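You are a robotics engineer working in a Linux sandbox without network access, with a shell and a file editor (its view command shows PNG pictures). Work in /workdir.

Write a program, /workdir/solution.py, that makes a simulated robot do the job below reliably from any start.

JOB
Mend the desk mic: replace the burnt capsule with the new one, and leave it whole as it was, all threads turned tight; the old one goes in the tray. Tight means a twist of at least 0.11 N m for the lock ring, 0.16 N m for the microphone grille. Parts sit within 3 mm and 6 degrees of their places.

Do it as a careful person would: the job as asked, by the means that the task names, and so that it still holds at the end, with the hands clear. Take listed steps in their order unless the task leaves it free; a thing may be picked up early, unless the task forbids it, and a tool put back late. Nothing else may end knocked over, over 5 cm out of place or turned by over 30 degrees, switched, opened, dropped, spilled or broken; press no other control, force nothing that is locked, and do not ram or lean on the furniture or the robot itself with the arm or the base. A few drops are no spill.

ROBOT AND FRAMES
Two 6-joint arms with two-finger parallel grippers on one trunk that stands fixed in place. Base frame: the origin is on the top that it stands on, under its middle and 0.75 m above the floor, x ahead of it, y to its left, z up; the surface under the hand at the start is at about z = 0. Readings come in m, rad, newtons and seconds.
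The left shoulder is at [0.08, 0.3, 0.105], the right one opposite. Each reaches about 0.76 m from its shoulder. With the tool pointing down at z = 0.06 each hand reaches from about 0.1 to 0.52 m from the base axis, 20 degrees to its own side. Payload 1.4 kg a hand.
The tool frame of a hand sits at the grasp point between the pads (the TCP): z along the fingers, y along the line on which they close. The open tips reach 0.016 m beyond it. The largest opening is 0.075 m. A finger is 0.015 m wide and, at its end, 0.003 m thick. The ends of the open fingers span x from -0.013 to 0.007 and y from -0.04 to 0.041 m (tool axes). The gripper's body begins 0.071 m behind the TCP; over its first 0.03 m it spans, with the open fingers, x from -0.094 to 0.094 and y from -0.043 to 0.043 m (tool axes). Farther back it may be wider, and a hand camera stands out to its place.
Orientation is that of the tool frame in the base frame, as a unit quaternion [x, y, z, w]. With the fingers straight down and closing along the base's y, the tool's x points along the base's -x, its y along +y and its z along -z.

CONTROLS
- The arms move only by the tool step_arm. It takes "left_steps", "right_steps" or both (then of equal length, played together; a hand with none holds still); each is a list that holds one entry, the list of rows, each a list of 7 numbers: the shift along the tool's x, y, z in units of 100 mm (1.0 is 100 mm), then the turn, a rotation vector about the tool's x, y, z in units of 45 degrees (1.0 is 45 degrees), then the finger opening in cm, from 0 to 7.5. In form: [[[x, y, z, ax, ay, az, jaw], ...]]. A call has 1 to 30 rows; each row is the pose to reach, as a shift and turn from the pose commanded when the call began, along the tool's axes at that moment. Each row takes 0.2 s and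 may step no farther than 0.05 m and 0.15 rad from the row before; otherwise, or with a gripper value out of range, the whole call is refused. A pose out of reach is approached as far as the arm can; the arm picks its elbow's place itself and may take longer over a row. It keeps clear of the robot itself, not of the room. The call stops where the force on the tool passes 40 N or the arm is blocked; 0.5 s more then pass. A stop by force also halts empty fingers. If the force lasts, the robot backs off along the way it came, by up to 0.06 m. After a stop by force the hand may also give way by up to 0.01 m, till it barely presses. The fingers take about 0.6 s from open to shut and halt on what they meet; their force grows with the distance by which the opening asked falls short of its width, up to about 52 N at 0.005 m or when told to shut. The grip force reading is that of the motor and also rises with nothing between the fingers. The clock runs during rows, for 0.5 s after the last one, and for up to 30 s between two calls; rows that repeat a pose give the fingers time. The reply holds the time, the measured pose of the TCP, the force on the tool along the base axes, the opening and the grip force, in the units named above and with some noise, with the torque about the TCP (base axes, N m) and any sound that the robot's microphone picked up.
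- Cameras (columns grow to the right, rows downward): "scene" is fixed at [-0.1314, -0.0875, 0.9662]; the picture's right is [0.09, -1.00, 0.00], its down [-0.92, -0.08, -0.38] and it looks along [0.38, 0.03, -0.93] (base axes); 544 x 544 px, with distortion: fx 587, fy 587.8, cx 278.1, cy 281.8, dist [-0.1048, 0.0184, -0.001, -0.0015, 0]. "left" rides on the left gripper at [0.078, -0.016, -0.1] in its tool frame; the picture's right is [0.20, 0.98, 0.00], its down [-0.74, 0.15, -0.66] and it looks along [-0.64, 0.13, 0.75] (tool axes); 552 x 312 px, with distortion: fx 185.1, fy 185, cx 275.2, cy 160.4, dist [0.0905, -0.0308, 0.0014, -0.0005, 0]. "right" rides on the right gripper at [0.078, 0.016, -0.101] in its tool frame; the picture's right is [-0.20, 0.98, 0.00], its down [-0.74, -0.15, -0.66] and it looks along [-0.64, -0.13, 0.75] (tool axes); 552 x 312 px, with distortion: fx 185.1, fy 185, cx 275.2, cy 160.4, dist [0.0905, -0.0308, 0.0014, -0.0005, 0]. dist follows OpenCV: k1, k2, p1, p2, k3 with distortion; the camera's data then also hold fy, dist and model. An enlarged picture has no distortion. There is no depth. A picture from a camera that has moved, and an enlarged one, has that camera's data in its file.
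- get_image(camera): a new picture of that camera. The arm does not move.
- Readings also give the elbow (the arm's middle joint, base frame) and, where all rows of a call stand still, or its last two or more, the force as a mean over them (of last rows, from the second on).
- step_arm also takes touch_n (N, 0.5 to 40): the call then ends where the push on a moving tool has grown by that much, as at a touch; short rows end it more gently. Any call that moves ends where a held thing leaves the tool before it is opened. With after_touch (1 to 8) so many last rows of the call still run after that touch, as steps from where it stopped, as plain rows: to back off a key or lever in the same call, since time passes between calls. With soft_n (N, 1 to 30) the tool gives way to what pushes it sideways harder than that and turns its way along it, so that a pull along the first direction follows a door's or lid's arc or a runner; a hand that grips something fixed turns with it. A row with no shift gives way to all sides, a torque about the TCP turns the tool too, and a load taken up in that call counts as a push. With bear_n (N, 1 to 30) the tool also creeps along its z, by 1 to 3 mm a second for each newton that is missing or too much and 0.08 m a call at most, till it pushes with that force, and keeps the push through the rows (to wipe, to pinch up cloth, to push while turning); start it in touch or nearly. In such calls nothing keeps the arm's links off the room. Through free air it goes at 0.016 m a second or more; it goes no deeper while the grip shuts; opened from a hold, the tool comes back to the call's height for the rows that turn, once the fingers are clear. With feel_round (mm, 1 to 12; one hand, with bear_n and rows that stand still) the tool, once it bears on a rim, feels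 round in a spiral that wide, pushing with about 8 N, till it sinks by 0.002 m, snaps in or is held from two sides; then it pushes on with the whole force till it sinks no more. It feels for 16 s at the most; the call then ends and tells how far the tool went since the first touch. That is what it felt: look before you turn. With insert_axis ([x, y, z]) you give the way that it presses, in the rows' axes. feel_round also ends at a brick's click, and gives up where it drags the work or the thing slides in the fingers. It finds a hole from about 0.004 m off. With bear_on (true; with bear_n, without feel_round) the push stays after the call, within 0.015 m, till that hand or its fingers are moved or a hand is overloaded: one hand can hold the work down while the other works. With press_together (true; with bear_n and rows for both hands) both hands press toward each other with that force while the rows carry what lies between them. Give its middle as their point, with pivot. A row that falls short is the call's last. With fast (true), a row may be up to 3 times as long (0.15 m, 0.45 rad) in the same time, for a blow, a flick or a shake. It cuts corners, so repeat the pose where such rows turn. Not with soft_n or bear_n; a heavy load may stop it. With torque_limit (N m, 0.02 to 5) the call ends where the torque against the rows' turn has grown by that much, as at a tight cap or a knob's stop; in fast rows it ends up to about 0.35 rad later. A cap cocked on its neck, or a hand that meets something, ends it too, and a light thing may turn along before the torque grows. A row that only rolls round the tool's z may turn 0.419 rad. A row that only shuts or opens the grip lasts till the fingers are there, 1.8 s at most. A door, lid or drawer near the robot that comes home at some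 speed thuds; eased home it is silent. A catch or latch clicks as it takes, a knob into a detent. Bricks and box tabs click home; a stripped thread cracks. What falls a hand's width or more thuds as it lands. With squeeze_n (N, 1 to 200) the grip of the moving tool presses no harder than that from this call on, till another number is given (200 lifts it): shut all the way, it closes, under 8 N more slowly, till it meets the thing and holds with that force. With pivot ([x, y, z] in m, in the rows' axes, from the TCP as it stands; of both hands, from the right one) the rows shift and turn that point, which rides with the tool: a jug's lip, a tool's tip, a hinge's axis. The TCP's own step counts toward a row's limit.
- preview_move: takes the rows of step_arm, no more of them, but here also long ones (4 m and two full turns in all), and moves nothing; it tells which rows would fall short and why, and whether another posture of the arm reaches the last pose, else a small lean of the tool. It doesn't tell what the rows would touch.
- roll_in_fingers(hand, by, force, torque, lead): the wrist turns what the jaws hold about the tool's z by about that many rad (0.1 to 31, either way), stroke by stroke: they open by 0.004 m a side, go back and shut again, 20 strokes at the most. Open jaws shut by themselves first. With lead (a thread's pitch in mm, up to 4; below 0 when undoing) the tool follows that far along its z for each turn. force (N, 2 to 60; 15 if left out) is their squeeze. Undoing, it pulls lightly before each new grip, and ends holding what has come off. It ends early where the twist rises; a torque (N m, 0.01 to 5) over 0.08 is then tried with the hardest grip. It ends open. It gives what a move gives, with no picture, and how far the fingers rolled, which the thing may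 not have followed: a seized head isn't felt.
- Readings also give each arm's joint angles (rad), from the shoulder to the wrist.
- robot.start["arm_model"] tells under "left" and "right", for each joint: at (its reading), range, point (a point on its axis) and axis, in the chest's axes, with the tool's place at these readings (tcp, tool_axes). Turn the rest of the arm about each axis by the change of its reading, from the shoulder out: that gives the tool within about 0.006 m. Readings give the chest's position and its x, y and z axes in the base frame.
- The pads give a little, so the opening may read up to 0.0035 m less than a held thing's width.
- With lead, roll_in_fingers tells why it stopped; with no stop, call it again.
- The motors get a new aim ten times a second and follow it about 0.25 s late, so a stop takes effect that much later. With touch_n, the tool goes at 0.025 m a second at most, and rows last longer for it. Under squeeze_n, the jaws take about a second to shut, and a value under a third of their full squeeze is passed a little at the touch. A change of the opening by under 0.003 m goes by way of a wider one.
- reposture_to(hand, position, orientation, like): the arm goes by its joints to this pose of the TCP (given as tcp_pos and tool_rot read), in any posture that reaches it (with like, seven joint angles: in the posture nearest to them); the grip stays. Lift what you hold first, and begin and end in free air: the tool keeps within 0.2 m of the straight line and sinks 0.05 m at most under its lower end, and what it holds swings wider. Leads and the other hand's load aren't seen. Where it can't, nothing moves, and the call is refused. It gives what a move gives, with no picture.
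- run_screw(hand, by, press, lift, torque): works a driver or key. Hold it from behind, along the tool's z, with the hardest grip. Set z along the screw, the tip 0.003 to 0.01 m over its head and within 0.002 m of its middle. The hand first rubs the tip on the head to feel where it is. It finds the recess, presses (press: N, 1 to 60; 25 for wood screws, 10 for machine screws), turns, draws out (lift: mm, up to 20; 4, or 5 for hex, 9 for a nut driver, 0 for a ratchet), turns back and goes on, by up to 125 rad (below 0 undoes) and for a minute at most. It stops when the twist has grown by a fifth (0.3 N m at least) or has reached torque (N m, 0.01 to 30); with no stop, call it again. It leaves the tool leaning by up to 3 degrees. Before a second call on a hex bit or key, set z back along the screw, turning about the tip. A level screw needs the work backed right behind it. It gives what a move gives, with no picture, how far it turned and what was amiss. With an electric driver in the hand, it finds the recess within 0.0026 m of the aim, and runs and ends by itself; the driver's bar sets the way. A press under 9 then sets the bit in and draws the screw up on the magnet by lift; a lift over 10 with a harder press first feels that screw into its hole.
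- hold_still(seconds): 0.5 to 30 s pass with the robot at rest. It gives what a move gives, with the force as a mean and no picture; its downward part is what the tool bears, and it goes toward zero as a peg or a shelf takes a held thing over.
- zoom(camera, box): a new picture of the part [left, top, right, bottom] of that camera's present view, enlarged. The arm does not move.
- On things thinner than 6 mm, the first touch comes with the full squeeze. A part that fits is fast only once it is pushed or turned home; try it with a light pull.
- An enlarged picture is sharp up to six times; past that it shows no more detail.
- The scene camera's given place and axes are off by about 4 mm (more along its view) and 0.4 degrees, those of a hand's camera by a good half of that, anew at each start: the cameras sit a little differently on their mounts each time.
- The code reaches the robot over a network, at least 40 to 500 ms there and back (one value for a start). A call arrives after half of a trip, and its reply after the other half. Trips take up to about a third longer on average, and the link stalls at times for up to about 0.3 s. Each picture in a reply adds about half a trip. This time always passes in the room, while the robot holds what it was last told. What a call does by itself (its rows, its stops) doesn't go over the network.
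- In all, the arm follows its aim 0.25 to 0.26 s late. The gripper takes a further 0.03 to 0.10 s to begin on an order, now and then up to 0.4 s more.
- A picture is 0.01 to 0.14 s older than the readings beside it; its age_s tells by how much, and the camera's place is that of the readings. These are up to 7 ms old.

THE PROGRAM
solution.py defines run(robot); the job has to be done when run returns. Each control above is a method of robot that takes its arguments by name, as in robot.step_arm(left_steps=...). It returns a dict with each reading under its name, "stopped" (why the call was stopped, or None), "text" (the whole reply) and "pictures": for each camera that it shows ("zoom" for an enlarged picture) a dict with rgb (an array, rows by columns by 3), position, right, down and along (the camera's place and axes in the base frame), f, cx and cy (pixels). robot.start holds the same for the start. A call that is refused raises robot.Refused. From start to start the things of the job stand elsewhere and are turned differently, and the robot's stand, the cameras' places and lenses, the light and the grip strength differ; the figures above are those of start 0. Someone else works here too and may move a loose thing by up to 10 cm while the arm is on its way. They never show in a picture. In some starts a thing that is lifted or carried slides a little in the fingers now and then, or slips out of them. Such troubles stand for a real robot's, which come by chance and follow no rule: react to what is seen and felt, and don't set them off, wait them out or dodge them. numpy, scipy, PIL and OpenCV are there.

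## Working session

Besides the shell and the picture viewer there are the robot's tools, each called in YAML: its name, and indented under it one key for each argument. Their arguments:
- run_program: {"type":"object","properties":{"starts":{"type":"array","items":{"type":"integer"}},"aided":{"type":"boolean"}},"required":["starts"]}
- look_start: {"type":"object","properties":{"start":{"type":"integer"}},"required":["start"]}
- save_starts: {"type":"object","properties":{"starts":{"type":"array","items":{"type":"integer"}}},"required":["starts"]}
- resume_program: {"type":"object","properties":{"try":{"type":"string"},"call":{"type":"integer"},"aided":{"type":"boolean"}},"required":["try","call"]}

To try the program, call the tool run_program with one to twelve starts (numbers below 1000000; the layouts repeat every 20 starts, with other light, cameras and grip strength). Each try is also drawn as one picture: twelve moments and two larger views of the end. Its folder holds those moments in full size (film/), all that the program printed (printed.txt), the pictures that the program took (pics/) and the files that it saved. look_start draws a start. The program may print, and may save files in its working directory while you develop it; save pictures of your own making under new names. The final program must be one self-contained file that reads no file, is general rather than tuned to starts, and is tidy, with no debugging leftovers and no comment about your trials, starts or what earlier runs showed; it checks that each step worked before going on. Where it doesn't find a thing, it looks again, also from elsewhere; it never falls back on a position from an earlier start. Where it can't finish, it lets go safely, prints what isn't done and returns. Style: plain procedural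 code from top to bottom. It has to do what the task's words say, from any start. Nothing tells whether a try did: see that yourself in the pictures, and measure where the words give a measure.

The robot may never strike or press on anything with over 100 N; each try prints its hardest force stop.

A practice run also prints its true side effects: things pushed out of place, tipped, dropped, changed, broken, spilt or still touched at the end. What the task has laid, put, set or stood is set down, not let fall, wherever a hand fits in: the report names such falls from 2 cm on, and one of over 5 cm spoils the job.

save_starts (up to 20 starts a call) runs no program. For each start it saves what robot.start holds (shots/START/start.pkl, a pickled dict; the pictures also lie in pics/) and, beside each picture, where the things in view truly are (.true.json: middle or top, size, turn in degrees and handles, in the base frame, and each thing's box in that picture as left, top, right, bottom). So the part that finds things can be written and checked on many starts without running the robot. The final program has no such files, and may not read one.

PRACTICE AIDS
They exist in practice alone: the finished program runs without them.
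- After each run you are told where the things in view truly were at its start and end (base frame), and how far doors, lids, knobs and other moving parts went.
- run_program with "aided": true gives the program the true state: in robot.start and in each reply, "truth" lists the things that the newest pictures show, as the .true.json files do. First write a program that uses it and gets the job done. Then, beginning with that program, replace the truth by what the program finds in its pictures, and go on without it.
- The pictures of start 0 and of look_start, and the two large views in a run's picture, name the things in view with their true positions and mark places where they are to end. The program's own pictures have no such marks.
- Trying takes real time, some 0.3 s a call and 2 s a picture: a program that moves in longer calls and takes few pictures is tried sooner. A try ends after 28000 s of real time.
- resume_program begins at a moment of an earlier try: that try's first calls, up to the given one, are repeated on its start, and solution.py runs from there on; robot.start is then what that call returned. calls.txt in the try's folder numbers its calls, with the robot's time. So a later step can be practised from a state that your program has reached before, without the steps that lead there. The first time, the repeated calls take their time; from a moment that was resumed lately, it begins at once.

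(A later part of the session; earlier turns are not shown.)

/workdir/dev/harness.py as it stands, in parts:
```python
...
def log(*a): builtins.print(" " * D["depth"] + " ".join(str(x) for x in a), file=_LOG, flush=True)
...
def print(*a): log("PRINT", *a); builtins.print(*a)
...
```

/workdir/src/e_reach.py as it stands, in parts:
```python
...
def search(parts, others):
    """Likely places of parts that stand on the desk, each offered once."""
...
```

run_program:
  starts: [1,3,4,6,7,8,9,10,12,13,15,16]
  aided: true

```text
start 1: the program ran to its end; ended at 759 s after 457 calls; force stops 0; side effects: none; picture: runs/020_start1/film.png
truly, at the start (base frame, m): capsule middle [0.184, -0.205, 0.023], turned 120.0 degrees; foam windscreen middle [0.231, -0.085, 0.123], turned -90.0 degrees; microphone grille middle [0.231, -0.085, 0.111], turned -90.0 degrees; scrap tray top [0.231, 0.177, 0.01], turned -90.0 degrees; caps lock key middle [0.403, 0.265, 0.026], slid to -0.0 (shut 0.0, open 0.004); tab key middle [0.421, 0.27, 0.027], slid to -0.0 (shut 0.0, open 0.004); left shift key middle [0.385, 0.258, 0.026], slid to -0.0 (shut 0.0, open 0.004); tilde key middle [0.44, 0.277, 0.028], slid to -0.0 (shut 0.0, open 0.004); left control key middle [0.365, 0.265, 0.025], slid to -0.0 (shut 0.0, open 0.004); q key middle [0.424, 0.246, 0.027], slid to -0.0 (shut 0.0, open 0.004); one key middle [0.442, 0.258, 0.028], slid to -0.0 (shut 0.0, open 0.004); a key middle [0.406, 0.239, 0.026], slid to -0.0 (shut 0.0, open 0.004); escape key middle [0.463, 0.28, 0.029], slid to -0.0 (shut 0.0, open 0.004); system key middle [0.367, 0.241, 0.025], slid to -0.0 (shut 0.0, open 0.004); small speaker middle [0.383, 0.312, 0.008], turned -104.0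 degrees; red wire middle [0.363, 0.312, 0.012]
truly, at the end (base frame, m): foam windscreen middle [0.229, -0.09, 0.123], turned -90.0 degrees; microphone grille middle [0.229, -0.09, 0.111], turned 143.0 degrees; burnt capsule middle [0.227, 0.164, 0.027], turned -70.0 degrees; scrap tray top [0.231, 0.177, 0.01], turned -90.0 degrees; plush toy middle [0.281, 0.578, 0.021]; jack plug middle [0.26, 0.442, 0.005], turned -91.0 degrees; patch cable middle [0.307, 0.503, 0.003]; desk mic leaflet middle [0.433, -0.197, 0.115], turned -90.0 degrees; jack plug middle [0.39, 0.503, 0.005], turned -25.0 degrees; wire connector middle [0.391, 0.548, 0.002], turned -95.0 degrees; microphone cable middle [0.391, 0.598, 0.005]; kitchen scale middle [0.32, -0.52, 0.009], turned -90.0 degrees; dock power button middle [0.502, -0.41, 0.052], slid to -0.0 (shut 0.0, open 0.002); desk mic middle [0.229, -0.09, 0.051], turned -96.0 degrees; cable strap roll middle [0.459, 0.506, 0.018], turned -39.0 degrees; jumper lead middle [0.457, 0.58, 0.019]
truly, parts that move: caps lock key slides from 0 (shut) to 4 (open) mm: -0 at the start, -0 to -0 on the way, -0 at the end; tab key slides from 0 (shut) to 4 (open) mm: -0 at the start, -0 to -0 on the way, -0 at the end; left shift key slides from 0 (shut) to 4 (open) mm: -0 at the start, -0 to -0 on the way, -0 at the end; tilde key slides from 0 (shut) to 4 (open) mm: -0 at the start, -0 to -0 on the way, -0 at the end; left control key slides from 0 (shut) to 4 (open) mm: -0 at the start, -0 to -0 on the way, -0 at the end; q key slides from 0 (shut) to 4 (open) mm: -0 at the start, -0 to -0 on the way, -0 at the end; one key slides from 0 (shut) to 4 (open) mm: -0 at the start, -0 to -0 on the way, -0 at the end; a key slides from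 0 (shut) to 4 (open) mm: -0 at the start, -0 to -0 on the way, -0 at the end

start 3: the program ran to its end; ended at 924 s after 528 calls; force stops 0; side effects: none; picture: runs/020_start3/film.png
truly, at the start (base frame, m): capsule middle [0.227, -0.236, 0.023], turned 67.0 degrees; foam windscreen middle [0.231, -0.085, 0.123], turned -90.0 degrees; scrap tray top [0.231, 0.177, 0.01], turned -90.0 degrees; caps lock key middle [0.403, 0.265, 0.026], slid to -0.0 (shut 0.0, open 0.004); tab key middle [0.421, 0.27, 0.027], slid to -0.0 (shut 0.0, open 0.004); left shift key middle [0.385, 0.258, 0.026], slid to -0.0 (shut 0.0, open 0.004); tilde key middle [0.44, 0.277, 0.028], slid to -0.0 (shut 0.0, open 0.004); left control key middle [0.365, 0.265, 0.025], slid to -0.0 (shut 0.0, open 0.004); q key middle [0.424, 0.246, 0.027], slid to -0.0 (shut 0.0, open 0.004); one key middle [0.442, 0.258, 0.028], slid to -0.0 (shut 0.0, open 0.004); a key middle [0.406, 0.239, 0.026], slid to -0.0 (shut 0.0, open 0.004); escape key middle [0.463, 0.28, 0.029], slid to -0.0 (shut 0.0, open 0.004); small speaker middle [0.383, 0.312, 0.008], turned -104.0 degrees; system key middle [0.367, 0.241, 0.025], slid to -0.0 (shut 0.0, open 0.004); red wire middle [0.363, 0.312, 0.012]; z key middle [0.388, 0.227, 0.025], slid to -0.0 (shut 0.0, open 0.004)
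truly, at the end (base frame, m): foam windscreen middle [0.224, 0.086, 0.033], turned -82.0 degrees; microphone grille middle [0.228, -0.089, 0.111], turned 148.0 degrees; burnt capsule middle [0.227, 0.168, 0.027], turned -66.0 degrees; scrap tray top [0.231, 0.176, 0.01], turned -90.0 degrees; tray middle [0.231, 0.176, 0.016], turned -90.0 degrees; plush toy middle [0.281, 0.578, 0.021]; jack plug middle [0.26, 0.442, 0.005], turned -91.0 degrees; right alt key middle [0.388, 0.076, 0.025], slid to -0.0 (shut 0.0, open 0.004); patch cable middle [0.307, 0.503, 0.003]; space key middle [0.379, 0.147, 0.025], slid to -0.0 (shut 0.0, open 0.004); desk mic middle [0.228, -0.089, 0.051], turned -92.0 degrees; function key middle [0.391, 0.053, 0.025], slid to -0.0 (shut 0.0, open 0.004); cream project board middle [0.251, -0.086, 0.003], turned -90.0 degrees; menu key middle [0.394, 0.029, 0.025], slid to -0.0 (shut 0.0, open 0.004); m key middle [0.402, 0.114, 0.025], slid to -0.0 (shut 0.0, open 0.004); comma key middle [0.405, 0.095, 0.025], slid to -0.0 (shut 0.0, open 0.004)
truly, parts that move: caps lock key slides from 0 (shut) to 4 (open) mm: -0 at the start, -0 to -0 on the way, -0 at the end; tab key slides from 0 (shut) to 4 (open) mm: -0 at the start, -0 to -0 on the way, -0 at the end; left shift key slides from 0 (shut) to 4 (open) mm: -0 at the start, -0 to -0 on the way, -0 at the end; tilde key slides from 0 (shut) to 4 (open) mm: -0 at the start, -0 to -0 on the way, -0 at the end; left control key slides from 0 (shut) to 4 (open) mm: -0 at the start, -0 to -0 on the way, -0 at the end; q key slides from 0 (shut) to 4 (open) mm: -0 at the start, -0 to -0 on the way, -0 at the end; one key slides from 0 (shut) to 4 (open) mm: -0 at the start, -0 to -0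 on the way, -0 at the end; a key slides from 0 (shut) to 4 (open) mm: -0 at the start, -0 to -0 on the way, -0 at the end
Trying again, since the grille does not stand
Trying again, since the windscreen is not where it was
Trying again, since the hand can't get to its place
Trying again, since the windscreen is not where it was
 942, in pick_up
    settle(np.r_[p[:2], top([part]) + TIP + 0.01], R, within=0.002)
    ~~~~~~^^^^^^^^^^^^^^^^^^^^^^^^^^^^^^^^^^^^^^^^^^^^^^^^^^^^^^^^^
  File "solution.py", line 249, in settle
    raise Trouble("the hand can't get to its place")
<run_path>.Trouble: the hand can't get to its place

start 4: the program ran to its end; ended at 835 s after 476 calls; force stops 0; side effects: none; picture: runs/020_start4/film.png
truly, at the start (base frame, m): capsule middle [0.237, -0.306, 0.023], turned 14.0 degrees; foam windscreen middle [0.231, -0.085, 0.123], turned -90.0 degrees; scrap tray top [0.231, 0.177, 0.01], turned -90.0 degrees; caps lock key middle [0.403, 0.265, 0.026], slid to -0.0 (shut 0.0, open 0.004); tab key middle [0.421, 0.27, 0.027], slid to -0.0 (shut 0.0, open 0.004); left shift key middle [0.385, 0.258, 0.026], slid to -0.0 (shut 0.0, open 0.004); tilde key middle [0.44, 0.277, 0.028], slid to -0.0 (shut 0.0, open 0.004); left control key middle [0.365, 0.265, 0.025], slid to -0.0 (shut 0.0, open 0.004); q key middle [0.424, 0.246, 0.027], slid to -0.0 (shut 0.0, open 0.004); one key middle [0.442, 0.258, 0.028], slid to -0.0 (shut 0.0, open 0.004); a key middle [0.406, 0.239, 0.026], slid to -0.0 (shut 0.0, open 0.004); small speaker middle [0.383, 0.312, 0.008], turned -104.0 degrees; red wire middle [0.363, 0.312, 0.012]; escape key middle [0.463, 0.28, 0.029], slid to -0.0 (shut 0.0, open 0.004); system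 key middle [0.367, 0.241, 0.025], slid to -0.0 (shut 0.0, open 0.004); z key middle [0.388, 0.227, 0.025], slid to -0.0 (shut 0.0, open 0.004)
truly, at the end (base frame, m): foam windscreen middle [0.229, -0.086, 0.123], turned -89.0 degrees; microphone grille middle [0.229, -0.086, 0.111], turned 6.0 degrees; burnt capsule middle [0.226, 0.17, 0.027], turned -68.0 degrees; scrap tray top [0.231, 0.177, 0.01], turned -90.0 degrees; plush toy middle [0.281, 0.578, 0.021]; jack plug middle [0.26, 0.442, 0.005], turned -91.0 degrees; patch cable middle [0.307, 0.503, 0.003]; jack plug middle [0.39, 0.503, 0.005], turned -25.0 degrees; wire connector middle [0.391, 0.548, 0.002], turned -95.0 degrees; desk mic leaflet middle [0.433, -0.197, 0.115], turned -90.0 degrees; microphone cable middle [0.391, 0.598, 0.005]; kitchen scale middle [0.32, -0.52, 0.009], turned -90.0 degrees; cable strap roll middle [0.459, 0.506, 0.018], turned -39.0 degrees; jumper lead middle [0.457, 0.58, 0.019]; desk mic middle [0.229, -0.086, 0.051], turned -88.0 degrees; barrel plug middle [0.447, 0.422, 0.005], turned -80.0 degrees
truly, parts that move: caps lock key slides from 0 (shut) to 4 (open) mm: -0 at the start, -0 to -0 on the way, -0 at the end; tab key slides from 0 (shut) to 4 (open) mm: -0 at the start, -0 to -0 on the way, -0 at the end; left shift key slides from 0 (shut) to 4 (open) mm: -0 at the start, -0 to -0 on the way, -0 at the end; tilde key slides from 0 (shut) to 4 (open) mm: -0 at the start, -0 to -0 on the way, -0 at the end; left control key slides from 0 (shut) to 4 (open) mm: -0 at the start, -0 to -0 on the way, -0 at the end; q key slides from 0 (shut) to 4 (open) mm: -0 at the start, -0 to -0 on the way, -0 at the end; one key slides from 0 (shut) to 4 (open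) mm: -0 at the start, -0 to -0 on the way, -0 at the end; a key slides from 0 (shut) to 4 (open) mm: -0 at the start, -0 to -0 on the way, -0 at the end

start 6: the program ran to its end; ended at 1159 s after 567 calls; force stops 0; side effects: none; picture: runs/020_start6/film.png
truly, at the start (base frame, m): capsule middle [0.317, -0.251, 0.023], turned 105.0 degrees; foam windscreen middle [0.231, -0.085, 0.123], turned -90.0 degrees; scrap tray top [0.231, 0.177, 0.01], turned -90.0 degrees; caps lock key middle [0.403, 0.265, 0.026], slid to -0.0 (shut 0.0, open 0.004); tab key middle [0.421, 0.27, 0.027], slid to -0.0 (shut 0.0, open 0.004); left shift key middle [0.385, 0.258, 0.026], slid to -0.0 (shut 0.0, open 0.004); tilde key middle [0.44, 0.277, 0.028], slid to -0.0 (shut 0.0, open 0.004); left control key middle [0.365, 0.265, 0.025], slid to -0.0 (shut 0.0, open 0.004); q key middle [0.424, 0.246, 0.027], slid to -0.0 (shut 0.0, open 0.004); one key middle [0.442, 0.258, 0.028], slid to -0.0 (shut 0.0, open 0.004); a key middle [0.406, 0.239, 0.026], slid to -0.0 (shut 0.0, open 0.004); system key middle [0.367, 0.241, 0.025], slid to -0.0 (shut 0.0, open 0.004); escape key middle [0.463, 0.28, 0.029], slid to -0.0 (shut 0.0, open 0.004); red wire middle [0.363, 0.312, 0.012]; small speaker middle [0.383, 0.312, 0.008], turned -104.0 degrees; z key middle [0.388, 0.227, 0.025], slid to -0.0 (shut 0.0, open 0.004)
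truly, at the end (base frame, m): foam windscreen middle [0.229, -0.085, 0.123], turned -98.0 degrees; microphone grille middle [0.228, -0.085, 0.111], turned 144.0 degrees; burnt capsule middle [0.227, 0.185, 0.027], turned -71.0 degrees; scrap tray top [0.227, 0.181, 0.01], turned -92.0 degrees; plush toy middle [0.281, 0.578, 0.021]; jack plug middle [0.26, 0.442, 0.005], turned -91.0 degrees; patch cable middle [0.307, 0.503, 0.003]; jack plug middle [0.39, 0.503, 0.005], turned -25.0 degrees; desk mic leaflet middle [0.445, -0.195, 0.115], turned -90.0 degrees; wire connector middle [0.391, 0.548, 0.002], turned -95.0 degrees; microphone cable middle [0.391, 0.598, 0.005]; kitchen scale middle [0.32, -0.52, 0.009], turned -90.0 degrees; desk mic middle [0.228, -0.085, 0.051], turned -92.0 degrees; dock power button middle [0.502, -0.41, 0.052], slid to -0.0 (shut 0.0, open 0.002); cable strap roll middle [0.459, 0.506, 0.018], turned -39.0 degrees; jumper lead middle [0.457, 0.58, 0.019]
truly, parts that move: caps lock key slides from 0 (shut) to 4 (open) mm: -0 at the start, -0 to -0 on the way, -0 at the end; tab key slides from 0 (shut) to 4 (open) mm: -0 at the start, -0 to -0 on the way, -0 at the end; left shift key slides from 0 (shut) to 4 (open) mm: -0 at the start, -0 to -0 on the way, -0 at the end; tilde key slides from 0 (shut) to 4 (open) mm: -0 at the start, -0 to -0 on the way, -0 at the end; left control key slides from 0 (shut) to 4 (open) mm: -0 at the start, -0 to -0 on the way, -0 at the end; q key slides from 0 (shut) to 4 (open) mm: -0 at the start, -0 to -0 on the way, -0 at the end; one key slides from 0 (shut) to 4 (open) mm: -0 at the start, -0 to -0 on the way, -0 at the end; a key slides from 0 (shut) to 4 (open) mm: -0 at the start,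 -0 to -0 on the way, -0 at the end
Trying again, since the lock ring could not be set down
Trying again, since the burnt capsule could not be set down
Trying again, since the capsule is not where it was
Trying again, since the capsule is not where it was
Trying again, since the lock ring is not where it was

start 7: the program ran to its end; ended at 779 s after 464 calls; force stops 0; side effects: none; picture: runs/020_start7/film.png
truly, at the start (base frame, m): capsule middle [0.194, -0.191, 0.023], turned -75.0 degrees; foam windscreen middle [0.231, -0.085, 0.123], turned -90.0 degrees; scrap tray top [0.231, 0.177, 0.01], turned -90.0 degrees; caps lock key middle [0.403, 0.265, 0.026], slid to -0.0 (shut 0.0, open 0.004); tab key middle [0.421, 0.27, 0.027], slid to -0.0 (shut 0.0, open 0.004); left shift key middle [0.385, 0.258, 0.026], slid to -0.0 (shut 0.0, open 0.004); tilde key middle [0.44, 0.277, 0.028], slid to -0.0 (shut 0.0, open 0.004); left control key middle [0.365, 0.265, 0.025], slid to -0.0 (shut 0.0, open 0.004); q key middle [0.424, 0.246, 0.027], slid to -0.0 (shut 0.0, open 0.004); one key middle [0.442, 0.258, 0.028], slid to -0.0 (shut 0.0, open 0.004); a key middle [0.406, 0.239, 0.026], slid to -0.0 (shut 0.0, open 0.004); escape key middle [0.463, 0.28, 0.029], slid to -0.0 (shut 0.0, open 0.004); system key middle [0.367, 0.241, 0.025], slid to -0.0 (shut 0.0, open 0.004); small speaker middle [0.383, 0.312, 0.008], turned -104.0 degrees; red wire middle [0.363, 0.312, 0.012]; z key middle [0.388, 0.227, 0.025], slid to -0.0 (shut 0.0, open 0.004)
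truly, at the end (base frame, m): foam windscreen middle [0.228, -0.087, 0.123], turned -90.0 degrees; microphone grille middle [0.229, -0.087, 0.111], turned 148.0 degrees; burnt capsule middle [0.228, 0.169, 0.027], turned -72.0 degrees; scrap tray top [0.231, 0.176, 0.01], turned -90.0 degrees; plush toy middle [0.281, 0.578, 0.021]; jack plug middle [0.26, 0.442, 0.005], turned -91.0 degrees; patch cable middle [0.307, 0.503, 0.003]; desk mic leaflet middle [0.433, -0.197, 0.115], turned -90.0 degrees; jack plug middle [0.39, 0.503, 0.005], turned -25.0 degrees; wire connector middle [0.391, 0.548, 0.002], turned -95.0 degrees; microphone cable middle [0.391, 0.598, 0.005]; mute box lead middle [0.343, 0.717, 0.066]; kitchen scale middle [0.32, -0.52, 0.009], turned -90.0 degrees; desk mic middle [0.229, -0.087, 0.051], turned -90.0 degrees; cable strap roll middle [0.459, 0.506, 0.018], turned -39.0 degrees; jumper lead middle [0.457, 0.58, 0.019]
truly, parts that move: caps lock key slides from 0 (shut) to 4 (open) mm: -0 at the start, -0 to -0 on the way, -0 at the end; tab key slides from 0 (shut) to 4 (open) mm: -0 at the start, -0 to -0 on the way, -0 at the end; left shift key slides from 0 (shut) to 4 (open) mm: -0 at the start, -0 to -0 on the way, -0 at the end; tilde key slides from 0 (shut) to 4 (open) mm: -0 at the start, -0 to -0 on the way, -0 at the end; left control key slides from 0 (shut) to 4 (open) mm: -0 at the start, -0 to -0 on the way, -0 at the end; q key slides from 0 (shut) to 4 (open) mm: -0 at the start, -0 to -0 on the way, -0 at the end; one key slides from 0 (shut) to 4 (open) mm: -0 at the start, -0 to -0 on the way, -0 at the end; a key slides from 0 (shut) to 4 (open) mm: -0 at the start, -0 to -0 on the way, -0 at the end

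start 8: the program ran to its end; ended at 761 s after 473 calls; force stops 0; side effects: none; picture: runs/020_start8/film.png
truly, at the start (base frame, m): capsule middle [0.192, -0.413, 0.023], turned -21.0 degrees; foam windscreen middle [0.231, -0.185, 0.123], turned -90.0 degrees; microphone grille middle [0.231, -0.185, 0.111], turned -90.0 degrees; scrap tray top [0.231, 0.077, 0.01], turned -90.0 degrees; barrel plug middle [0.447, 0.322, 0.005], turned -80.0 degrees; desk mic leaflet middle [0.433, -0.297, 0.115], turned -90.0 degrees; speaker lead middle [0.425, 0.235, 0.002]; wooden plug middle [0.415, 0.225, 0.003], turned -90.0 degrees; small speaker middle [0.383, 0.212, 0.008], turned -104.0 degrees; red wire middle [0.363, 0.212, 0.012]; adapter cord middle [0.475, 0.253, 0.01]; tilde key middle [0.44, 0.177, 0.028], slid to -0.0 (shut 0.0, open 0.004); tab key middle [0.421, 0.17, 0.027], slid to -0.0 (shut 0.0, open 0.004); desk mic middle [0.231, -0.185, 0.051], turned -90.0 degrees; caps lock key middle [0.403, 0.165, 0.026], slid to -0.0 (shut 0.0, open 0.004); escape key middle [0.463, 0.18, 0.029], slid to -0.0 (shut 0.0, open 0.004)
truly, at the end (base frame, m): foam windscreen middle [0.228, -0.183, 0.123], turned -103.0 degrees; microphone grille middle [0.228, -0.182, 0.111], turned 149.0 degrees; burnt capsule middle [0.22, 0.075, 0.027], turned -55.0 degrees; scrap tray top [0.224, 0.084, 0.01], turned -91.0 degrees; plush toy middle [0.281, 0.478, 0.021]; mute box lead middle [0.343, 0.617, 0.066]; desk mic leaflet middle [0.433, -0.297, 0.115], turned -90.0 degrees; desk mic middle [0.228, -0.182, 0.051], turned -93.0 degrees; patch cable middle [0.307, 0.403, 0.003]; white test notes sheet middle [0.296, 0.696, 0.052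], its own corners [[0.19, 0.768, 0.056], [0.264, 0.574, 0.028], [0.403, 0.626, 0.036], [0.327, 0.816, 0.086]], 100% lying open; cream project board middle [0.251, -0.185, 0.003], turned -90.0 degrees; microphone cable middle [0.391, 0.498, 0.005]; jack plug middle [0.26, 0.342, 0.005], turned -91.0 degrees; wire connector middle [0.391, 0.448, 0.002], turned -95.0 degrees; red tin lid middle [0.304, 0.717, 0.02], turned -72.0 degrees; jack plug middle [0.39, 0.403, 0.005], turned -25.0 degrees
truly, parts that move: tilde key slides from 0 (shut) to 4 (open) mm: -0 at the start, -0 to -0 on the way, -0 at the end; tab key slides from 0 (shut) to 4 (open) mm: -0 at the start, -0 to -0 on the way, -0 at the end; caps lock key slides from 0 (shut) to 4 (open) mm: -0 at the start, -0 to -0 on the way, -0 at the end; escape key slides from 0 (shut) to 4 (open) mm: -0 at the start, -0 to -0 on the way, -0 at the end; right control key slides from 0 (shut) to 4 (open) mm: -0 at the start, -0 to -0 on the way, -0 at the end; menu key slides from 0 (shut) to 4 (open) mm: -0 at the start, -0 to -0 on the way, -0 at the end; function key slides from 0 (shut) to 4 (open) mm: -0 at the start, -0 to -0 on the way, -0 at the end; right shift key slides from 0 (shut) to 4 (open) mm: -0 at the start, -0 to -0 on the way, -0 at the end
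Trying again, since the lock ring is not where it was

start 9: the program ran to its end; ended at 871 s after 478 calls; force stops 0; side effects: none; picture: runs/020_start9/film.png
truly, at the start (base frame, m): capsule middle [0.22, -0.362, 0.023], turned -75.0 degrees; foam windscreen middle [0.231, -0.185, 0.123], turned -90.0 degrees; microphone grille middle [0.231, -0.185, 0.111], turned -90.0 degrees; scrap tray top [0.231, 0.077, 0.01], turned -90.0 degrees; barrel plug middle [0.447, 0.322, 0.005], turned -80.0 degrees; desk mic leaflet middle [0.433, -0.297, 0.115], turned -90.0 degrees; speaker lead middle [0.425, 0.235, 0.002]; wooden plug middle [0.415, 0.225, 0.003], turned -90.0 degrees; small speaker middle [0.383, 0.212, 0.008], turned -104.0 degrees; red wire middle [0.363, 0.212, 0.012]; adapter cord middle [0.475, 0.253, 0.01]; tilde key middle [0.44, 0.177, 0.028], slid to -0.0 (shut 0.0, open 0.004); tab key middle [0.421, 0.17, 0.027], slid to -0.0 (shut 0.0, open 0.004); caps lock key middle [0.403, 0.165, 0.026], slid to -0.0 (shut 0.0, open 0.004); desk mic middle [0.231, -0.185, 0.051], turned -90.0 degrees; jack plug middle [0.39, 0.403, 0.005], turned -25.0 degrees
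truly, at the end (base frame, m): foam windscreen middle [0.229, -0.186, 0.123], turned -91.0 degrees; microphone grille middle [0.229, -0.186, 0.111], turned 147.0 degrees; burnt capsule middle [0.228, 0.067, 0.027], turned -57.0 degrees; scrap tray top [0.231, 0.077, 0.01], turned -90.0 degrees; plush toy middle [0.281, 0.478, 0.021]; mute box lead middle [0.343, 0.617, 0.066]; desk mic leaflet middle [0.433, -0.297, 0.115], turned -90.0 degrees; desk mic middle [0.229, -0.186, 0.051], turned -89.0 degrees; white test notes sheet middle [0.296, 0.696, 0.052], its own corners [[0.19, 0.768, 0.056], [0.264, 0.574, 0.028], [0.403, 0.626, 0.036], [0.327, 0.816, 0.086]], 100% lying open; patch cable middle [0.307, 0.403, 0.003]; cream project board middle [0.251, -0.185, 0.003], turned -90.0 degrees; microphone cable middle [0.391, 0.498, 0.005]; wire connector middle [0.391, 0.448, 0.002], turned -95.0 degrees; red tin lid middle [0.304, 0.717, 0.02], turned -72.0 degrees; white wiring sheet middle [0.32, 0.738, 0.064], its own corners [[0.213, 0.808, 0.07], [0.29, 0.618, 0.03], [0.427, 0.67, 0.048], [0.349, 0.859, 0.096]], 100% lying open; jack plug middle [0.39, 0.403, 0.005], turned -25.0 degrees
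truly, parts that move: tilde key slides from 0 (shut) to 4 (open) mm: -0 at the start, -0 to -0 on the way, -0 at the end; tab key slides from 0 (shut) to 4 (open) mm: -0 at the start, -0 to -0 on the way, -0 at the end; caps lock key slides from 0 (shut) to 4 (open) mm: -0 at the start, -0 to -0 on the way, -0 at the end; right control key slides from 0 (shut) to 4 (open) mm: -0 at the start, -0 to -0 on the way, -0 at the end; menu key slides from 0 (shut) to 4 (open) mm: -0 at the start, -0 to -0 on the way, -0 at the end; function key slides from 0 (shut) to 4 (open) mm: -0 at the start, -0 to -0 on the way, -0 at the end; right shift key slides from 0 (shut) to 4 (open) mm: -0 at the start, -0 to -0 on the way, -0 at the end; right alt key slides from 0 (shut) to 4 (open) mm: -0 at the start, -0 to -0 on the way, -0 at the end

start 10: the program ran to its end; ended at 783 s after 450 calls; force stops 0; side effects: none; picture: runs/020_start10/film.png
truly, at the start (base frame, m): capsule middle [0.264, -0.3, 0.023], turned 45.0 degrees; foam windscreen middle [0.231, -0.085, 0.123], turned -90.0 degrees; microphone grille middle [0.231, -0.085, 0.111], turned -90.0 degrees; scrap tray top [0.231, 0.177, 0.01], turned -90.0 degrees; caps lock key middle [0.403, 0.265, 0.026], slid to -0.0 (shut 0.0, open 0.004); tab key middle [0.421, 0.27, 0.027], slid to -0.0 (shut 0.0, open 0.004); left shift key middle [0.385, 0.258, 0.026], slid to -0.0 (shut 0.0, open 0.004); tilde key middle [0.44, 0.277, 0.028], slid to -0.0 (shut 0.0, open 0.004); left control key middle [0.365, 0.265, 0.025], slid to -0.0 (shut 0.0, open 0.004); q key middle [0.424, 0.246, 0.027], slid to -0.0 (shut 0.0, open 0.004); one key middle [0.442, 0.258, 0.028], slid to -0.0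 (shut 0.0, open 0.004); a key middle [0.406, 0.239, 0.026], slid to -0.0 (shut 0.0, open 0.004); system key middle [0.367, 0.241, 0.025], slid to -0.0 (shut 0.0, open 0.004); escape key middle [0.463, 0.28, 0.029], slid to -0.0 (shut 0.0, open 0.004); red wire middle [0.363, 0.312, 0.012]; small speaker middle [0.383, 0.312, 0.008], turned -104.0 degrees
truly, at the end (base frame, m): foam windscreen middle [0.228, -0.086, 0.123], turned -90.0 degrees; microphone grille middle [0.228, -0.086, 0.111], turned 150.0 degrees; burnt capsule middle [0.23, 0.177, 0.027], turned -69.0 degrees; scrap tray top [0.231, 0.177, 0.01], turned -90.0 degrees; plush toy middle [0.281, 0.578, 0.021]; patch cable middle [0.307, 0.503, 0.003]; desk mic leaflet middle [0.433, -0.197, 0.115], turned -90.0 degrees; jack plug middle [0.39, 0.503, 0.005], turned -25.0 degrees; wire connector middle [0.391, 0.548, 0.002], turned -95.0 degrees; microphone cable middle [0.391, 0.598, 0.005]; kitchen scale middle [0.32, -0.52, 0.009], turned -90.0 degrees; dock power button middle [0.502, -0.41, 0.052], slid to -0.0 (shut 0.0, open 0.002); desk mic middle [0.228, -0.086, 0.051], turned -91.0 degrees; cable strap roll middle [0.459, 0.506, 0.018], turned -39.0 degrees; jumper lead middle [0.457, 0.58, 0.019]; red wire middle [0.363, 0.312, 0.012]
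truly, parts that move: caps lock key slides from 0 (shut) to 4 (open) mm: -0 at the start, -0 to -0 on the way, -0 at the end; tab key slides from 0 (shut) to 4 (open) mm: -0 at the start, -0 to -0 on the way, -0 at the end; left shift key slides from 0 (shut) to 4 (open) mm: -0 at the start, -0 to -0 on the way, -0 at the end; tilde key slides from 0 (shut) to 4 (open) mm: -0 at the start, -0 to -0 on the way, -0 at the end; left control key slides from 0 (shut) to 4 (open) mm: -0 at the start, -0 to -0 on the way, -0 at the end; q key slides from 0 (shut) to 4 (open) mm: -0 at the start, -0 to -0 on the way, -0 at the end; one key slides from 0 (shut) to 4 (open) mm: -0 at the start, -0 to -0 on the way, -0 at the end; a key slides from 0 (shut) to 4 (open) mm: -0 at the start, -0 to -0 on the way, -0 at the end

start 12: the program ran to its end; ended at 822 s after 501 calls; force stops 0; side effects: none; picture: runs/020_start12/film.png
truly, at the start (base frame, m): capsule middle [0.245, -0.273, 0.023], turned -97.0 degrees; foam windscreen middle [0.231, -0.085, 0.123], turned -90.0 degrees; scrap tray top [0.231, 0.177, 0.01], turned -90.0 degrees; caps lock key middle [0.403, 0.265, 0.026], slid to -0.0 (shut 0.0, open 0.004); tab key middle [0.421, 0.27, 0.027], slid to -0.0 (shut 0.0, open 0.004); left shift key middle [0.385, 0.258, 0.026], slid to -0.0 (shut 0.0, open 0.004); tilde key middle [0.44, 0.277, 0.028], slid to -0.0 (shut 0.0, open 0.004); left control key middle [0.365, 0.265, 0.025], slid to -0.0 (shut 0.0, open 0.004); q key middle [0.424, 0.246, 0.027], slid to -0.0 (shut 0.0, open 0.004); one key middle [0.442, 0.258, 0.028], slid to -0.0 (shut 0.0, open 0.004); a key middle [0.406, 0.239, 0.026], slid to -0.0 (shut 0.0, open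 0.004); system key middle [0.367, 0.241, 0.025], slid to -0.0 (shut 0.0, open 0.004); red wire middle [0.363, 0.312, 0.012]; small speaker middle [0.383, 0.312, 0.008], turned -104.0 degrees; escape key middle [0.463, 0.28, 0.029], slid to -0.0 (shut 0.0, open 0.004); z key middle [0.388, 0.227, 0.025], slid to -0.0 (shut 0.0, open 0.004)
truly, at the end (base frame, m): foam windscreen middle [0.231, -0.091, 0.123], turned -105.0 degrees; microphone grille middle [0.23, -0.091, 0.111], turned 131.0 degrees; burnt capsule middle [0.228, 0.172, 0.027], turned -71.0 degrees; scrap tray top [0.231, 0.177, 0.01], turned -90.0 degrees; plush toy middle [0.281, 0.578, 0.021]; jack plug middle [0.26, 0.442, 0.005], turned -91.0 degrees; patch cable middle [0.307, 0.503, 0.003]; desk mic leaflet middle [0.433, -0.197, 0.115], turned -90.0 degrees; jack plug middle [0.39, 0.503, 0.005], turned -25.0 degrees; wire connector middle [0.391, 0.548, 0.002], turned -95.0 degrees; microphone cable middle [0.391, 0.598, 0.005]; kitchen scale middle [0.32, -0.52, 0.009], turned -90.0 degrees; dock power button middle [0.502, -0.41, 0.052], slid to -0.0 (shut 0.0, open 0.002); desk mic middle [0.23, -0.091, 0.051], turned -93.0 degrees; cable strap roll middle [0.459, 0.506, 0.018], turned -39.0 degrees; jumper lead middle [0.457, 0.58, 0.019]
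truly, parts that move: caps lock key slides from 0 (shut) to 4 (open) mm: -0 at the start, -0 to -0 on the way, -0 at the end; tab key slides from 0 (shut) to 4 (open) mm: -0 at the start, -0 to -0 on the way, -0 at the end; left shift key slides from 0 (shut) to 4 (open) mm: -0 at the start, -0 to -0 on the way, -0 at the end; tilde key slides from 0 (shut) to 4 (open) mm: -0 at the start, -0 to -0 on the way, -0 at the end; left control key slides from 0 (shut) to 4 (open) mm: -0 at the start, -0 to -0 on the way, -0 at the end; q key slides from 0 (shut) to 4 (open) mm: -0 at the start, -0 to -0 on the way, -0 at the end; one key slides from 0 (shut) to 4 (open) mm: -0 at the start, -0 to -0 on the way, -0 at the end; a key slides from 0 (shut) to 4 (open) mm: -0 at the start, -0 to -0 on the way, -0 at the end

start 13: the program ran to its end; ended at 816 s after 500 calls; force stops 0; side effects: none; picture: runs/020_start13/film.png
truly, at the start (base frame, m): capsule middle [0.241, -0.183, 0.023], turned -54.0 degrees; foam windscreen middle [0.231, -0.085, 0.123], turned -90.0 degrees; scrap tray top [0.231, 0.177, 0.01], turned -90.0 degrees; caps lock key middle [0.403, 0.265, 0.026], slid to -0.0 (shut 0.0, open 0.004); tab key middle [0.421, 0.27, 0.027], slid to -0.0 (shut 0.0, open 0.004); left shift key middle [0.385, 0.258, 0.026], slid to -0.0 (shut 0.0, open 0.004); tilde key middle [0.44, 0.277, 0.028], slid to -0.0 (shut 0.0, open 0.004); left control key middle [0.365, 0.265, 0.025], slid to -0.0 (shut 0.0, open 0.004); q key middle [0.424, 0.246, 0.027], slid to -0.0 (shut 0.0, open 0.004); one key middle [0.442, 0.258, 0.028], slid to -0.0 (shut 0.0, open 0.004); a key middle [0.406, 0.239, 0.026], slid to -0.0 (shut 0.0, open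 0.004); system key middle [0.367, 0.241, 0.025], slid to -0.0 (shut 0.0, open 0.004); escape key middle [0.463, 0.28, 0.029], slid to -0.0 (shut 0.0, open 0.004); red wire middle [0.363, 0.312, 0.012]; small speaker middle [0.383, 0.312, 0.008], turned -104.0 degrees; z key middle [0.388, 0.227, 0.025], slid to -0.0 (shut 0.0, open 0.004)
truly, at the end (base frame, m): foam windscreen middle [0.228, -0.087, 0.123], turned -67.0 degrees; microphone grille middle [0.227, -0.087, 0.111], turned 143.0 degrees; burnt capsule middle [0.229, 0.176, 0.027], turned -69.0 degrees; scrap tray top [0.231, 0.177, 0.01], turned -90.0 degrees; plush toy middle [0.281, 0.578, 0.021]; jack plug middle [0.26, 0.442, 0.005], turned -91.0 degrees; patch cable middle [0.307, 0.503, 0.003]; desk mic leaflet middle [0.433, -0.197, 0.115], turned -90.0 degrees; jack plug middle [0.39, 0.503, 0.005], turned -25.0 degrees; wire connector middle [0.391, 0.548, 0.002], turned -95.0 degrees; microphone cable middle [0.391, 0.598, 0.005]; kitchen scale middle [0.32, -0.52, 0.009], turned -90.0 degrees; dock power button middle [0.502, -0.41, 0.052], slid to -0.0 (shut 0.0, open 0.002); desk mic middle [0.227, -0.087, 0.051], turned -95.0 degrees; cable strap roll middle [0.459, 0.506, 0.018], turned -39.0 degrees; jumper lead middle [0.457, 0.58, 0.019]
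truly, parts that move: caps lock key slides from 0 (shut) to 4 (open) mm: -0 at the start, -0 to -0 on the way, -0 at the end; tab key slides from 0 (shut) to 4 (open) mm: -0 at the start, -0 to -0 on the way, -0 at the end; left shift key slides from 0 (shut) to 4 (open) mm: -0 at the start, -0 to -0 on the way, -0 at the end; tilde key slides from 0 (shut) to 4 (open) mm: -0 at the start, -0 to -0 on the way, -0 at the end; left control key slides from 0 (shut) to 4 (open) mm: -0 at the start, -0 to -0 on the way, -0 at the end; q key slides from 0 (shut) to 4 (open) mm: -0 at the start, -0 to -0 on the way, -0 at the end; one key slides from 0 (shut) to 4 (open) mm: -0 at the start, -0 to -0 on the way, -0 at the end; a key slides from 0 (shut) to 4 (open) mm: -0 at the start, -0 to -0 on the way, -0 at the end

start 15: the program ran to its end; ended at 894 s after 447 calls; force stops 0; side effects: mend grille is still touched; picture: runs/020_start15/film.png
truly, at the start (base frame, m): capsule middle [0.221, -0.2, 0.023], turned -64.0 degrees; foam windscreen middle [0.231, -0.085, 0.123], turned -90.0 degrees; scrap tray top [0.231, 0.177, 0.01], turned -90.0 degrees; caps lock key middle [0.403, 0.265, 0.026], slid to -0.0 (shut 0.0, open 0.004); tab key middle [0.421, 0.27, 0.027], slid to -0.0 (shut 0.0, open 0.004); left shift key middle [0.385, 0.258, 0.026], slid to -0.0 (shut 0.0, open 0.004); tilde key middle [0.44, 0.277, 0.028], slid to -0.0 (shut 0.0, open 0.004); left control key middle [0.365, 0.265, 0.025], slid to -0.0 (shut 0.0, open 0.004); q key middle [0.424, 0.246, 0.027], slid to -0.0 (shut 0.0, open 0.004); one key middle [0.442, 0.258, 0.028], slid to -0.0 (shut 0.0, open 0.004); a key middle [0.406, 0.239, 0.026], slid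 to -0.0 (shut 0.0, open 0.004); escape key middle [0.463, 0.28, 0.029], slid to -0.0 (shut 0.0, open 0.004); small speaker middle [0.383, 0.312, 0.008], turned -104.0 degrees; system key middle [0.367, 0.241, 0.025], slid to -0.0 (shut 0.0, open 0.004); red wire middle [0.363, 0.312, 0.012]; z key middle [0.388, 0.227, 0.025], slid to -0.0 (shut 0.0, open 0.004)
truly, at the end (base frame, m): foam liner middle [0.286, -0.065, 0.024], turned 129.0 degrees; foam windscreen middle [0.28, 0.01, 0.033], turned -140.0 degrees; lock ring middle [0.228, -0.087, 0.095], turned 146.0 degrees; microphone grille middle [0.225, -0.084, 0.137], turned 149.0 degrees; burnt capsule middle [0.226, 0.172, 0.027], turned -66.0 degrees; scrap tray top [0.23, 0.178, 0.01], turned -90.0 degrees; desk mic middle [0.228, -0.087, 0.051], turned -80.0 degrees; plush toy middle [0.281, 0.578, 0.021]; cream project board middle [0.251, -0.085, 0.003], turned -90.0 degrees; jack plug middle [0.26, 0.442, 0.005], turned -91.0 degrees; patch cable middle [0.307, 0.503, 0.003]; mute box middle [0.251, 0.674, 0.014], turned -74.0 degrees; jack plug middle [0.39, 0.503, 0.005], turned -25.0 degrees; wire connector middle [0.391, 0.548, 0.002], turned -95.0 degrees; right control key middle [0.396, 0.006, 0.025], slid to -0.0 (shut 0.0, open 0.004); microphone cable middle [0.391, 0.598, 0.005]
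truly, parts that move: caps lock key slides from 0 (shut) to 4 (open) mm: -0 at the start, -0 to -0 on the way, -0 at the end; tab key slides from 0 (shut) to 4 (open) mm: -0 at the start, -0 to -0 on the way, -0 at the end; left shift key slides from 0 (shut) to 4 (open) mm: -0 at the start, -0 to -0 on the way, -0 at the end; tilde key slides from 0 (shut) to 4 (open) mm: -0 at the start, -0 to -0 on the way, -0 at the end; left control key slides from 0 (shut) to 4 (open) mm: -0 at the start, -0 to -0 on the way, -0 at the end; q key slides from 0 (shut) to 4 (open) mm: -0 at the start, -0 to -0 on the way, -0 at the end; one key slides from 0 (shut) to 4 (open) mm: -0 at the start, -0 to -0 on the way, -0 at the end; a key slides from 0 (shut) to 4 (open) mm: -0 at the start, -0 to -0 on the way, -0 at the end
Trying again, since the burnt capsule could not be set down
Trying again, since the lock ring is not where it was
Trying again, since the hand can't get to its place
Trying again, since the hand can't get to its place
Trying again, since the hand can't get to its place
 put_on
    see_held()
    ~~~~~~~~^^
  File "solution.py", line 1230, in g
    try: r = f(*a, **k)
             ~^^^^^^^^^
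  File "solution.py", line 859, in see_held
    raise Trouble("the %s is not to be seen in the fingers" % name)
<run_path>.Trouble: the grille is not to be seen in the fingers

start 16: the program ran to its end; ended at 781 s after 494 calls; force stops 0; side effects: none; picture: runs/020_start16/film.png
truly, at the start (base frame, m): capsule middle [0.26, -0.262, 0.023], turned -17.0 degrees; foam windscreen middle [0.231, -0.085, 0.123], turned -90.0 degrees; scrap tray top [0.231, 0.177, 0.01], turned -90.0 degrees; caps lock key middle [0.403, 0.265, 0.026], slid to -0.0 (shut 0.0, open 0.004); tab key middle [0.421, 0.27, 0.027], slid to -0.0 (shut 0.0, open 0.004); left shift key middle [0.385, 0.258, 0.026], slid to -0.0 (shut 0.0, open 0.004); tilde key middle [0.44, 0.277, 0.028], slid to -0.0 (shut 0.0, open 0.004); left control key middle [0.365, 0.265, 0.025], slid to -0.0 (shut 0.0, open 0.004); q key middle [0.424, 0.246, 0.027], slid to -0.0 (shut 0.0, open 0.004); one key middle [0.442, 0.258, 0.028], slid to -0.0 (shut 0.0, open 0.004); a key middle [0.406, 0.239, 0.026], slid to -0.0 (shut 0.0, open 0.004); escape key middle [0.463, 0.28, 0.029], slid to -0.0 (shut 0.0, open 0.004); system key middle [0.367, 0.241, 0.025], slid to -0.0 (shut 0.0, open 0.004); small speaker middle [0.383, 0.312, 0.008], turned -104.0 degrees; red wire middle [0.363, 0.312, 0.012]; z key middle [0.388, 0.227, 0.025], slid to -0.0 (shut 0.0, open 0.004)
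truly, at the end (base frame, m): foam windscreen middle [0.229, -0.089, 0.123], turned -91.0 degrees; microphone grille middle [0.229, -0.088, 0.111], turned 155.0 degrees; burnt capsule middle [0.233, 0.17, 0.027], turned -69.0 degrees; scrap tray top [0.231, 0.176, 0.01], turned -90.0 degrees; plush toy middle [0.281, 0.578, 0.021]; jack plug middle [0.26, 0.442, 0.005], turned -91.0 degrees; patch cable middle [0.307, 0.503, 0.003]; desk mic leaflet middle [0.433, -0.197, 0.115], turned -90.0 degrees; jack plug middle [0.39, 0.503, 0.005], turned -25.0 degrees; wire connector middle [0.391, 0.548, 0.002], turned -95.0 degrees; microphone cable middle [0.391, 0.598, 0.005]; kitchen scale middle [0.32, -0.52, 0.009], turned -90.0 degrees; dock power button middle [0.502, -0.41, 0.052], slid to -0.0 (shut 0.0, open 0.002); desk mic middle [0.229, -0.088, 0.051], turned -92.0 degrees; cable strap roll middle [0.459, 0.506, 0.018], turned -39.0 degrees; jumper lead middle [0.457, 0.58, 0.019]
truly, parts that move: caps lock key slides from 0 (shut) to 4 (open) mm: -0 at the start, -0 to -0 on the way, -0 at the end; tab key slides from 0 (shut) to 4 (open) mm: -0 at the start, -0 to -0 on the way, -0 at the end; left shift key slides from 0 (shut) to 4 (open) mm: -0 at the start, -0 to -0 on the way, -0 at the end; tilde key slides from 0 (shut) to 4 (open) mm: -0 at the start, -0 to -0 on the way, -0 at the end; left control key slides from 0 (shut) to 4 (open) mm: -0 at the start, -0 to -0 on the way, -0 at the end; q key slides from 0 (shut) to 4 (open) mm: -0 at the start, -0 to -0 on the way, -0 at the end; one key slides from 0 (shut) to 4 (open) mm: -0 at the start, -0 to -0 on the way, -0 at the end; a key slides from 0 (shut) to 4 (open) mm: -0 at the start, -0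 to -0 on the way, -0 at the end
```

```bash
cd /workdir; cat > dev/tw.py <<'E'
import re,sys,glob
for d in sorted(glob.glob('/workdir/runs/%s_start*'%sys.argv[1]),key=lambda s:int(s.split('start')[1])):
    L=open(d+'/log.txt').read().split('\n'); on=False; out=[]; mic=None
    for i,l in enumerate(L):
        if '>> screw_home' in l: on=True; out.append('\n    '+l.split('(')[1][:5]); tot=0; m0=mic
        if m:=re.search(r'T mic \([^)]*\) (\S+)',l): mic=float(m[1])
        if on and (m:=re.search(r'T \[\S+ \S+ (\S+)\] w',l)): tz=float(m[1]); fz=float(re.search(r'F \[\S+ \S+ (\S+)\]',l)[1])
        if on and (m:=re.search(r'<< stroke \((\S+), (\w+)',l)):
            tot-=float(m[1]); 
            if tot>1040 or m[2]=='True' or tz>.12: out.append('%.0f:%.2f%s'%(tot,tz,'!' if m[2]=='True' else ''))
        if on and ('seat_error' in l or '!!' in l): on=False; out.append('Fz %.0f mic %s>%s %s'%(fz,m0,mic,l.strip()[13:32]))
    print(d.split('/')[-1],' '.join(out))
E
python3 dev/tw.py 020; grep -il "crack\|thud\|click\|left the" runs/020*/log.txt; grep -h -o -i -E "(sound|heard|microphone)[^|]*" runs/020*/log.txt | sort | uniq -c
```

```text
020_start1 
    lock  1064:0.09 1070:0.14 1076:0.24 1081:0.14 1086:0.29 Fz -1 mic -88.0>-88.0  (0.001101, 0.00066 
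    grill 0:-0.04! 224:-0.03! 883:0.03! 1064:0.17 1069:0.24 1074:0.23 1079:0.23 1083:0.41 1087:0.33 Fz -2 mic -88.0>-96.0  (-0.001463, 0.0002
020_start3 
    lock  0:-0.02! 1064:0.14 1071:0.15 1077:0.20 1082:0.31 1086:0.42 Fz -1 mic -87.0>-88.0  (0.001351, 0.00083 
    grill 8:-0.04! 222:-0.02! 439:-0.03! 1064:0.16 1070:0.19 1075:0.22 1081:0.29 1085:0.30 Fz -1 mic -88.0>-92.0  (0.0002558, 0.0004
020_start4 
    lock  1064:0.15 1069:0.20 1075:0.25 1081:0.18 1085:0.31 Fz -1 mic -86.0>-87.0  (0.001045, 0.00067 
    grill 2:-0.02! 1064:0.18 1070:0.18 1075:0.16 1081:0.27 1087:0.31 Fz -2 mic -87.0>-88.0  (0.0005678, 0.0006
020_start6 
    lock  211:0.03! 1064:0.16 1071:0.15 1076:0.18 1082:0.16 1087:0.31 1093:0.27 Fz -0 mic -88.0>-89.0  (0.0009998, 0.0007 
    grill 166:-0.03! 442:-0.03! 1065:0.07 1071:0.12 1078:0.11 1084:0.18 1090:0.28 1095:0.24 1099:0.36 Fz -1 mic -89.0>-92.0  (-0.001178, 0.0001
020_start7 
    lock  444:-0.05! 881:0.00! 1064:0.09 1070:0.23 1076:0.20 1081:0.21 Fz -1 mic -88.0>-88.0  (0.001083, 0.00068 
    grill 1064:0.22 1069:0.22 1074:0.29 1080:0.23 1084:0.32 Fz -1 mic -88.0>-90.0  (-0.001691, 1.2e-0
020_start8 
    lock  -0:0.01! 413:-0.04! 1065:0.13 1071:0.14 1077:0.20 1083:0.18 1087:0.41 1092:0.41 Fz 1 mic -88.0>-89.0  (0.001157, 0.00065 
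    grill 6:-0.01! 224:-0.04! 303:-0.03! 1046:-0.04! 1052:0.02 1058:0.05 1063:0.20 1068:0.22 1073:0.24 1078:0.29 1082:0.33 Fz 0 mic -89.0>-93.0  (-0.0005599, 0.000
020_start9 
    lock  221:-0.04! 1064:0.10 1069:0.13 1075:0.24 1080:0.18 1085:0.40 Fz 0 mic -87.0>-88.0  (0.001081, 0.00079 
    grill 1:-0.01! 228:-0.04! 664:-0.02! 1064:0.16 1069:0.21 1075:0.23 1079:0.31 1084:0.31 Fz 1 mic -88.0>-89.0  (-0.00011, 0.00044
020_start10 
    lock  11:-0.01! 1064:0.14 1070:0.13 1075:0.25 1081:0.27 Fz 1 mic -87.0>-88.0  (0.001177, 0.00066 
    grill 1064:0.13 1069:0.23 1075:0.32 1081:0.31 Fz -1 mic -88.0>-91.0  (-0.001582, 0.0001
020_start12 
    lock  456:-0.04! 697:0.01! 1064:0.15 1070:0.10 1075:0.16 1081:0.17 1085:0.39 1089:0.39 Fz 0 mic -86.0>-88.0  (0.001158, 0.00072 
    grill 5:-0.05! 927:-0.01! 1063:0.17 1068:0.15 1073:0.26 1078:0.25 1083:0.30 Fz -1 mic -88.0>-93.0  (-0.0002341, 0.000
020_start13 
    lock  193:-0.03! 220:-0.06! 668:-0.03! 1064:0.14 1070:0.20 1076:0.18 1081:0.23 1087:0.16 1092:0.35 Fz 0 mic -88.0>-89.0  (0.001126, 0.00073 
    grill 3:-0.02! 629:-0.05! 658:0.14 880:-0.05! 892:-0.01! 1063:0.20 1068:0.19 1072:0.21 1076:0.23 1081:0.22 1085:0.48 1088:0.38 Fz -1 mic -89.0>-95.0  (-7.481e-06, 0.000
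020_start15 
    lock  221:0.00! 662:-0.03! 1064:0.00! 1070:0.20 1076:0.18 1081:0.41 1087:0.35 Fz -1 mic -87.0>-88.0  (0.001084, 0.00069
020_start16 
    lock  1064:0.15 1071:0.15 1077:0.13 1082:0.19 1087:0.32 1092:0.41 Fz -0 mic -87.0>-91.0  (0.001143, 0.00064 
    grill 1:0.06! 1064:0.18 1069:0.28 1075:0.26 Fz -0 mic -91.0>-92.0  (-0.0003765, 0.000
runs/020_start15/log.txt
      1 heard: thud
```

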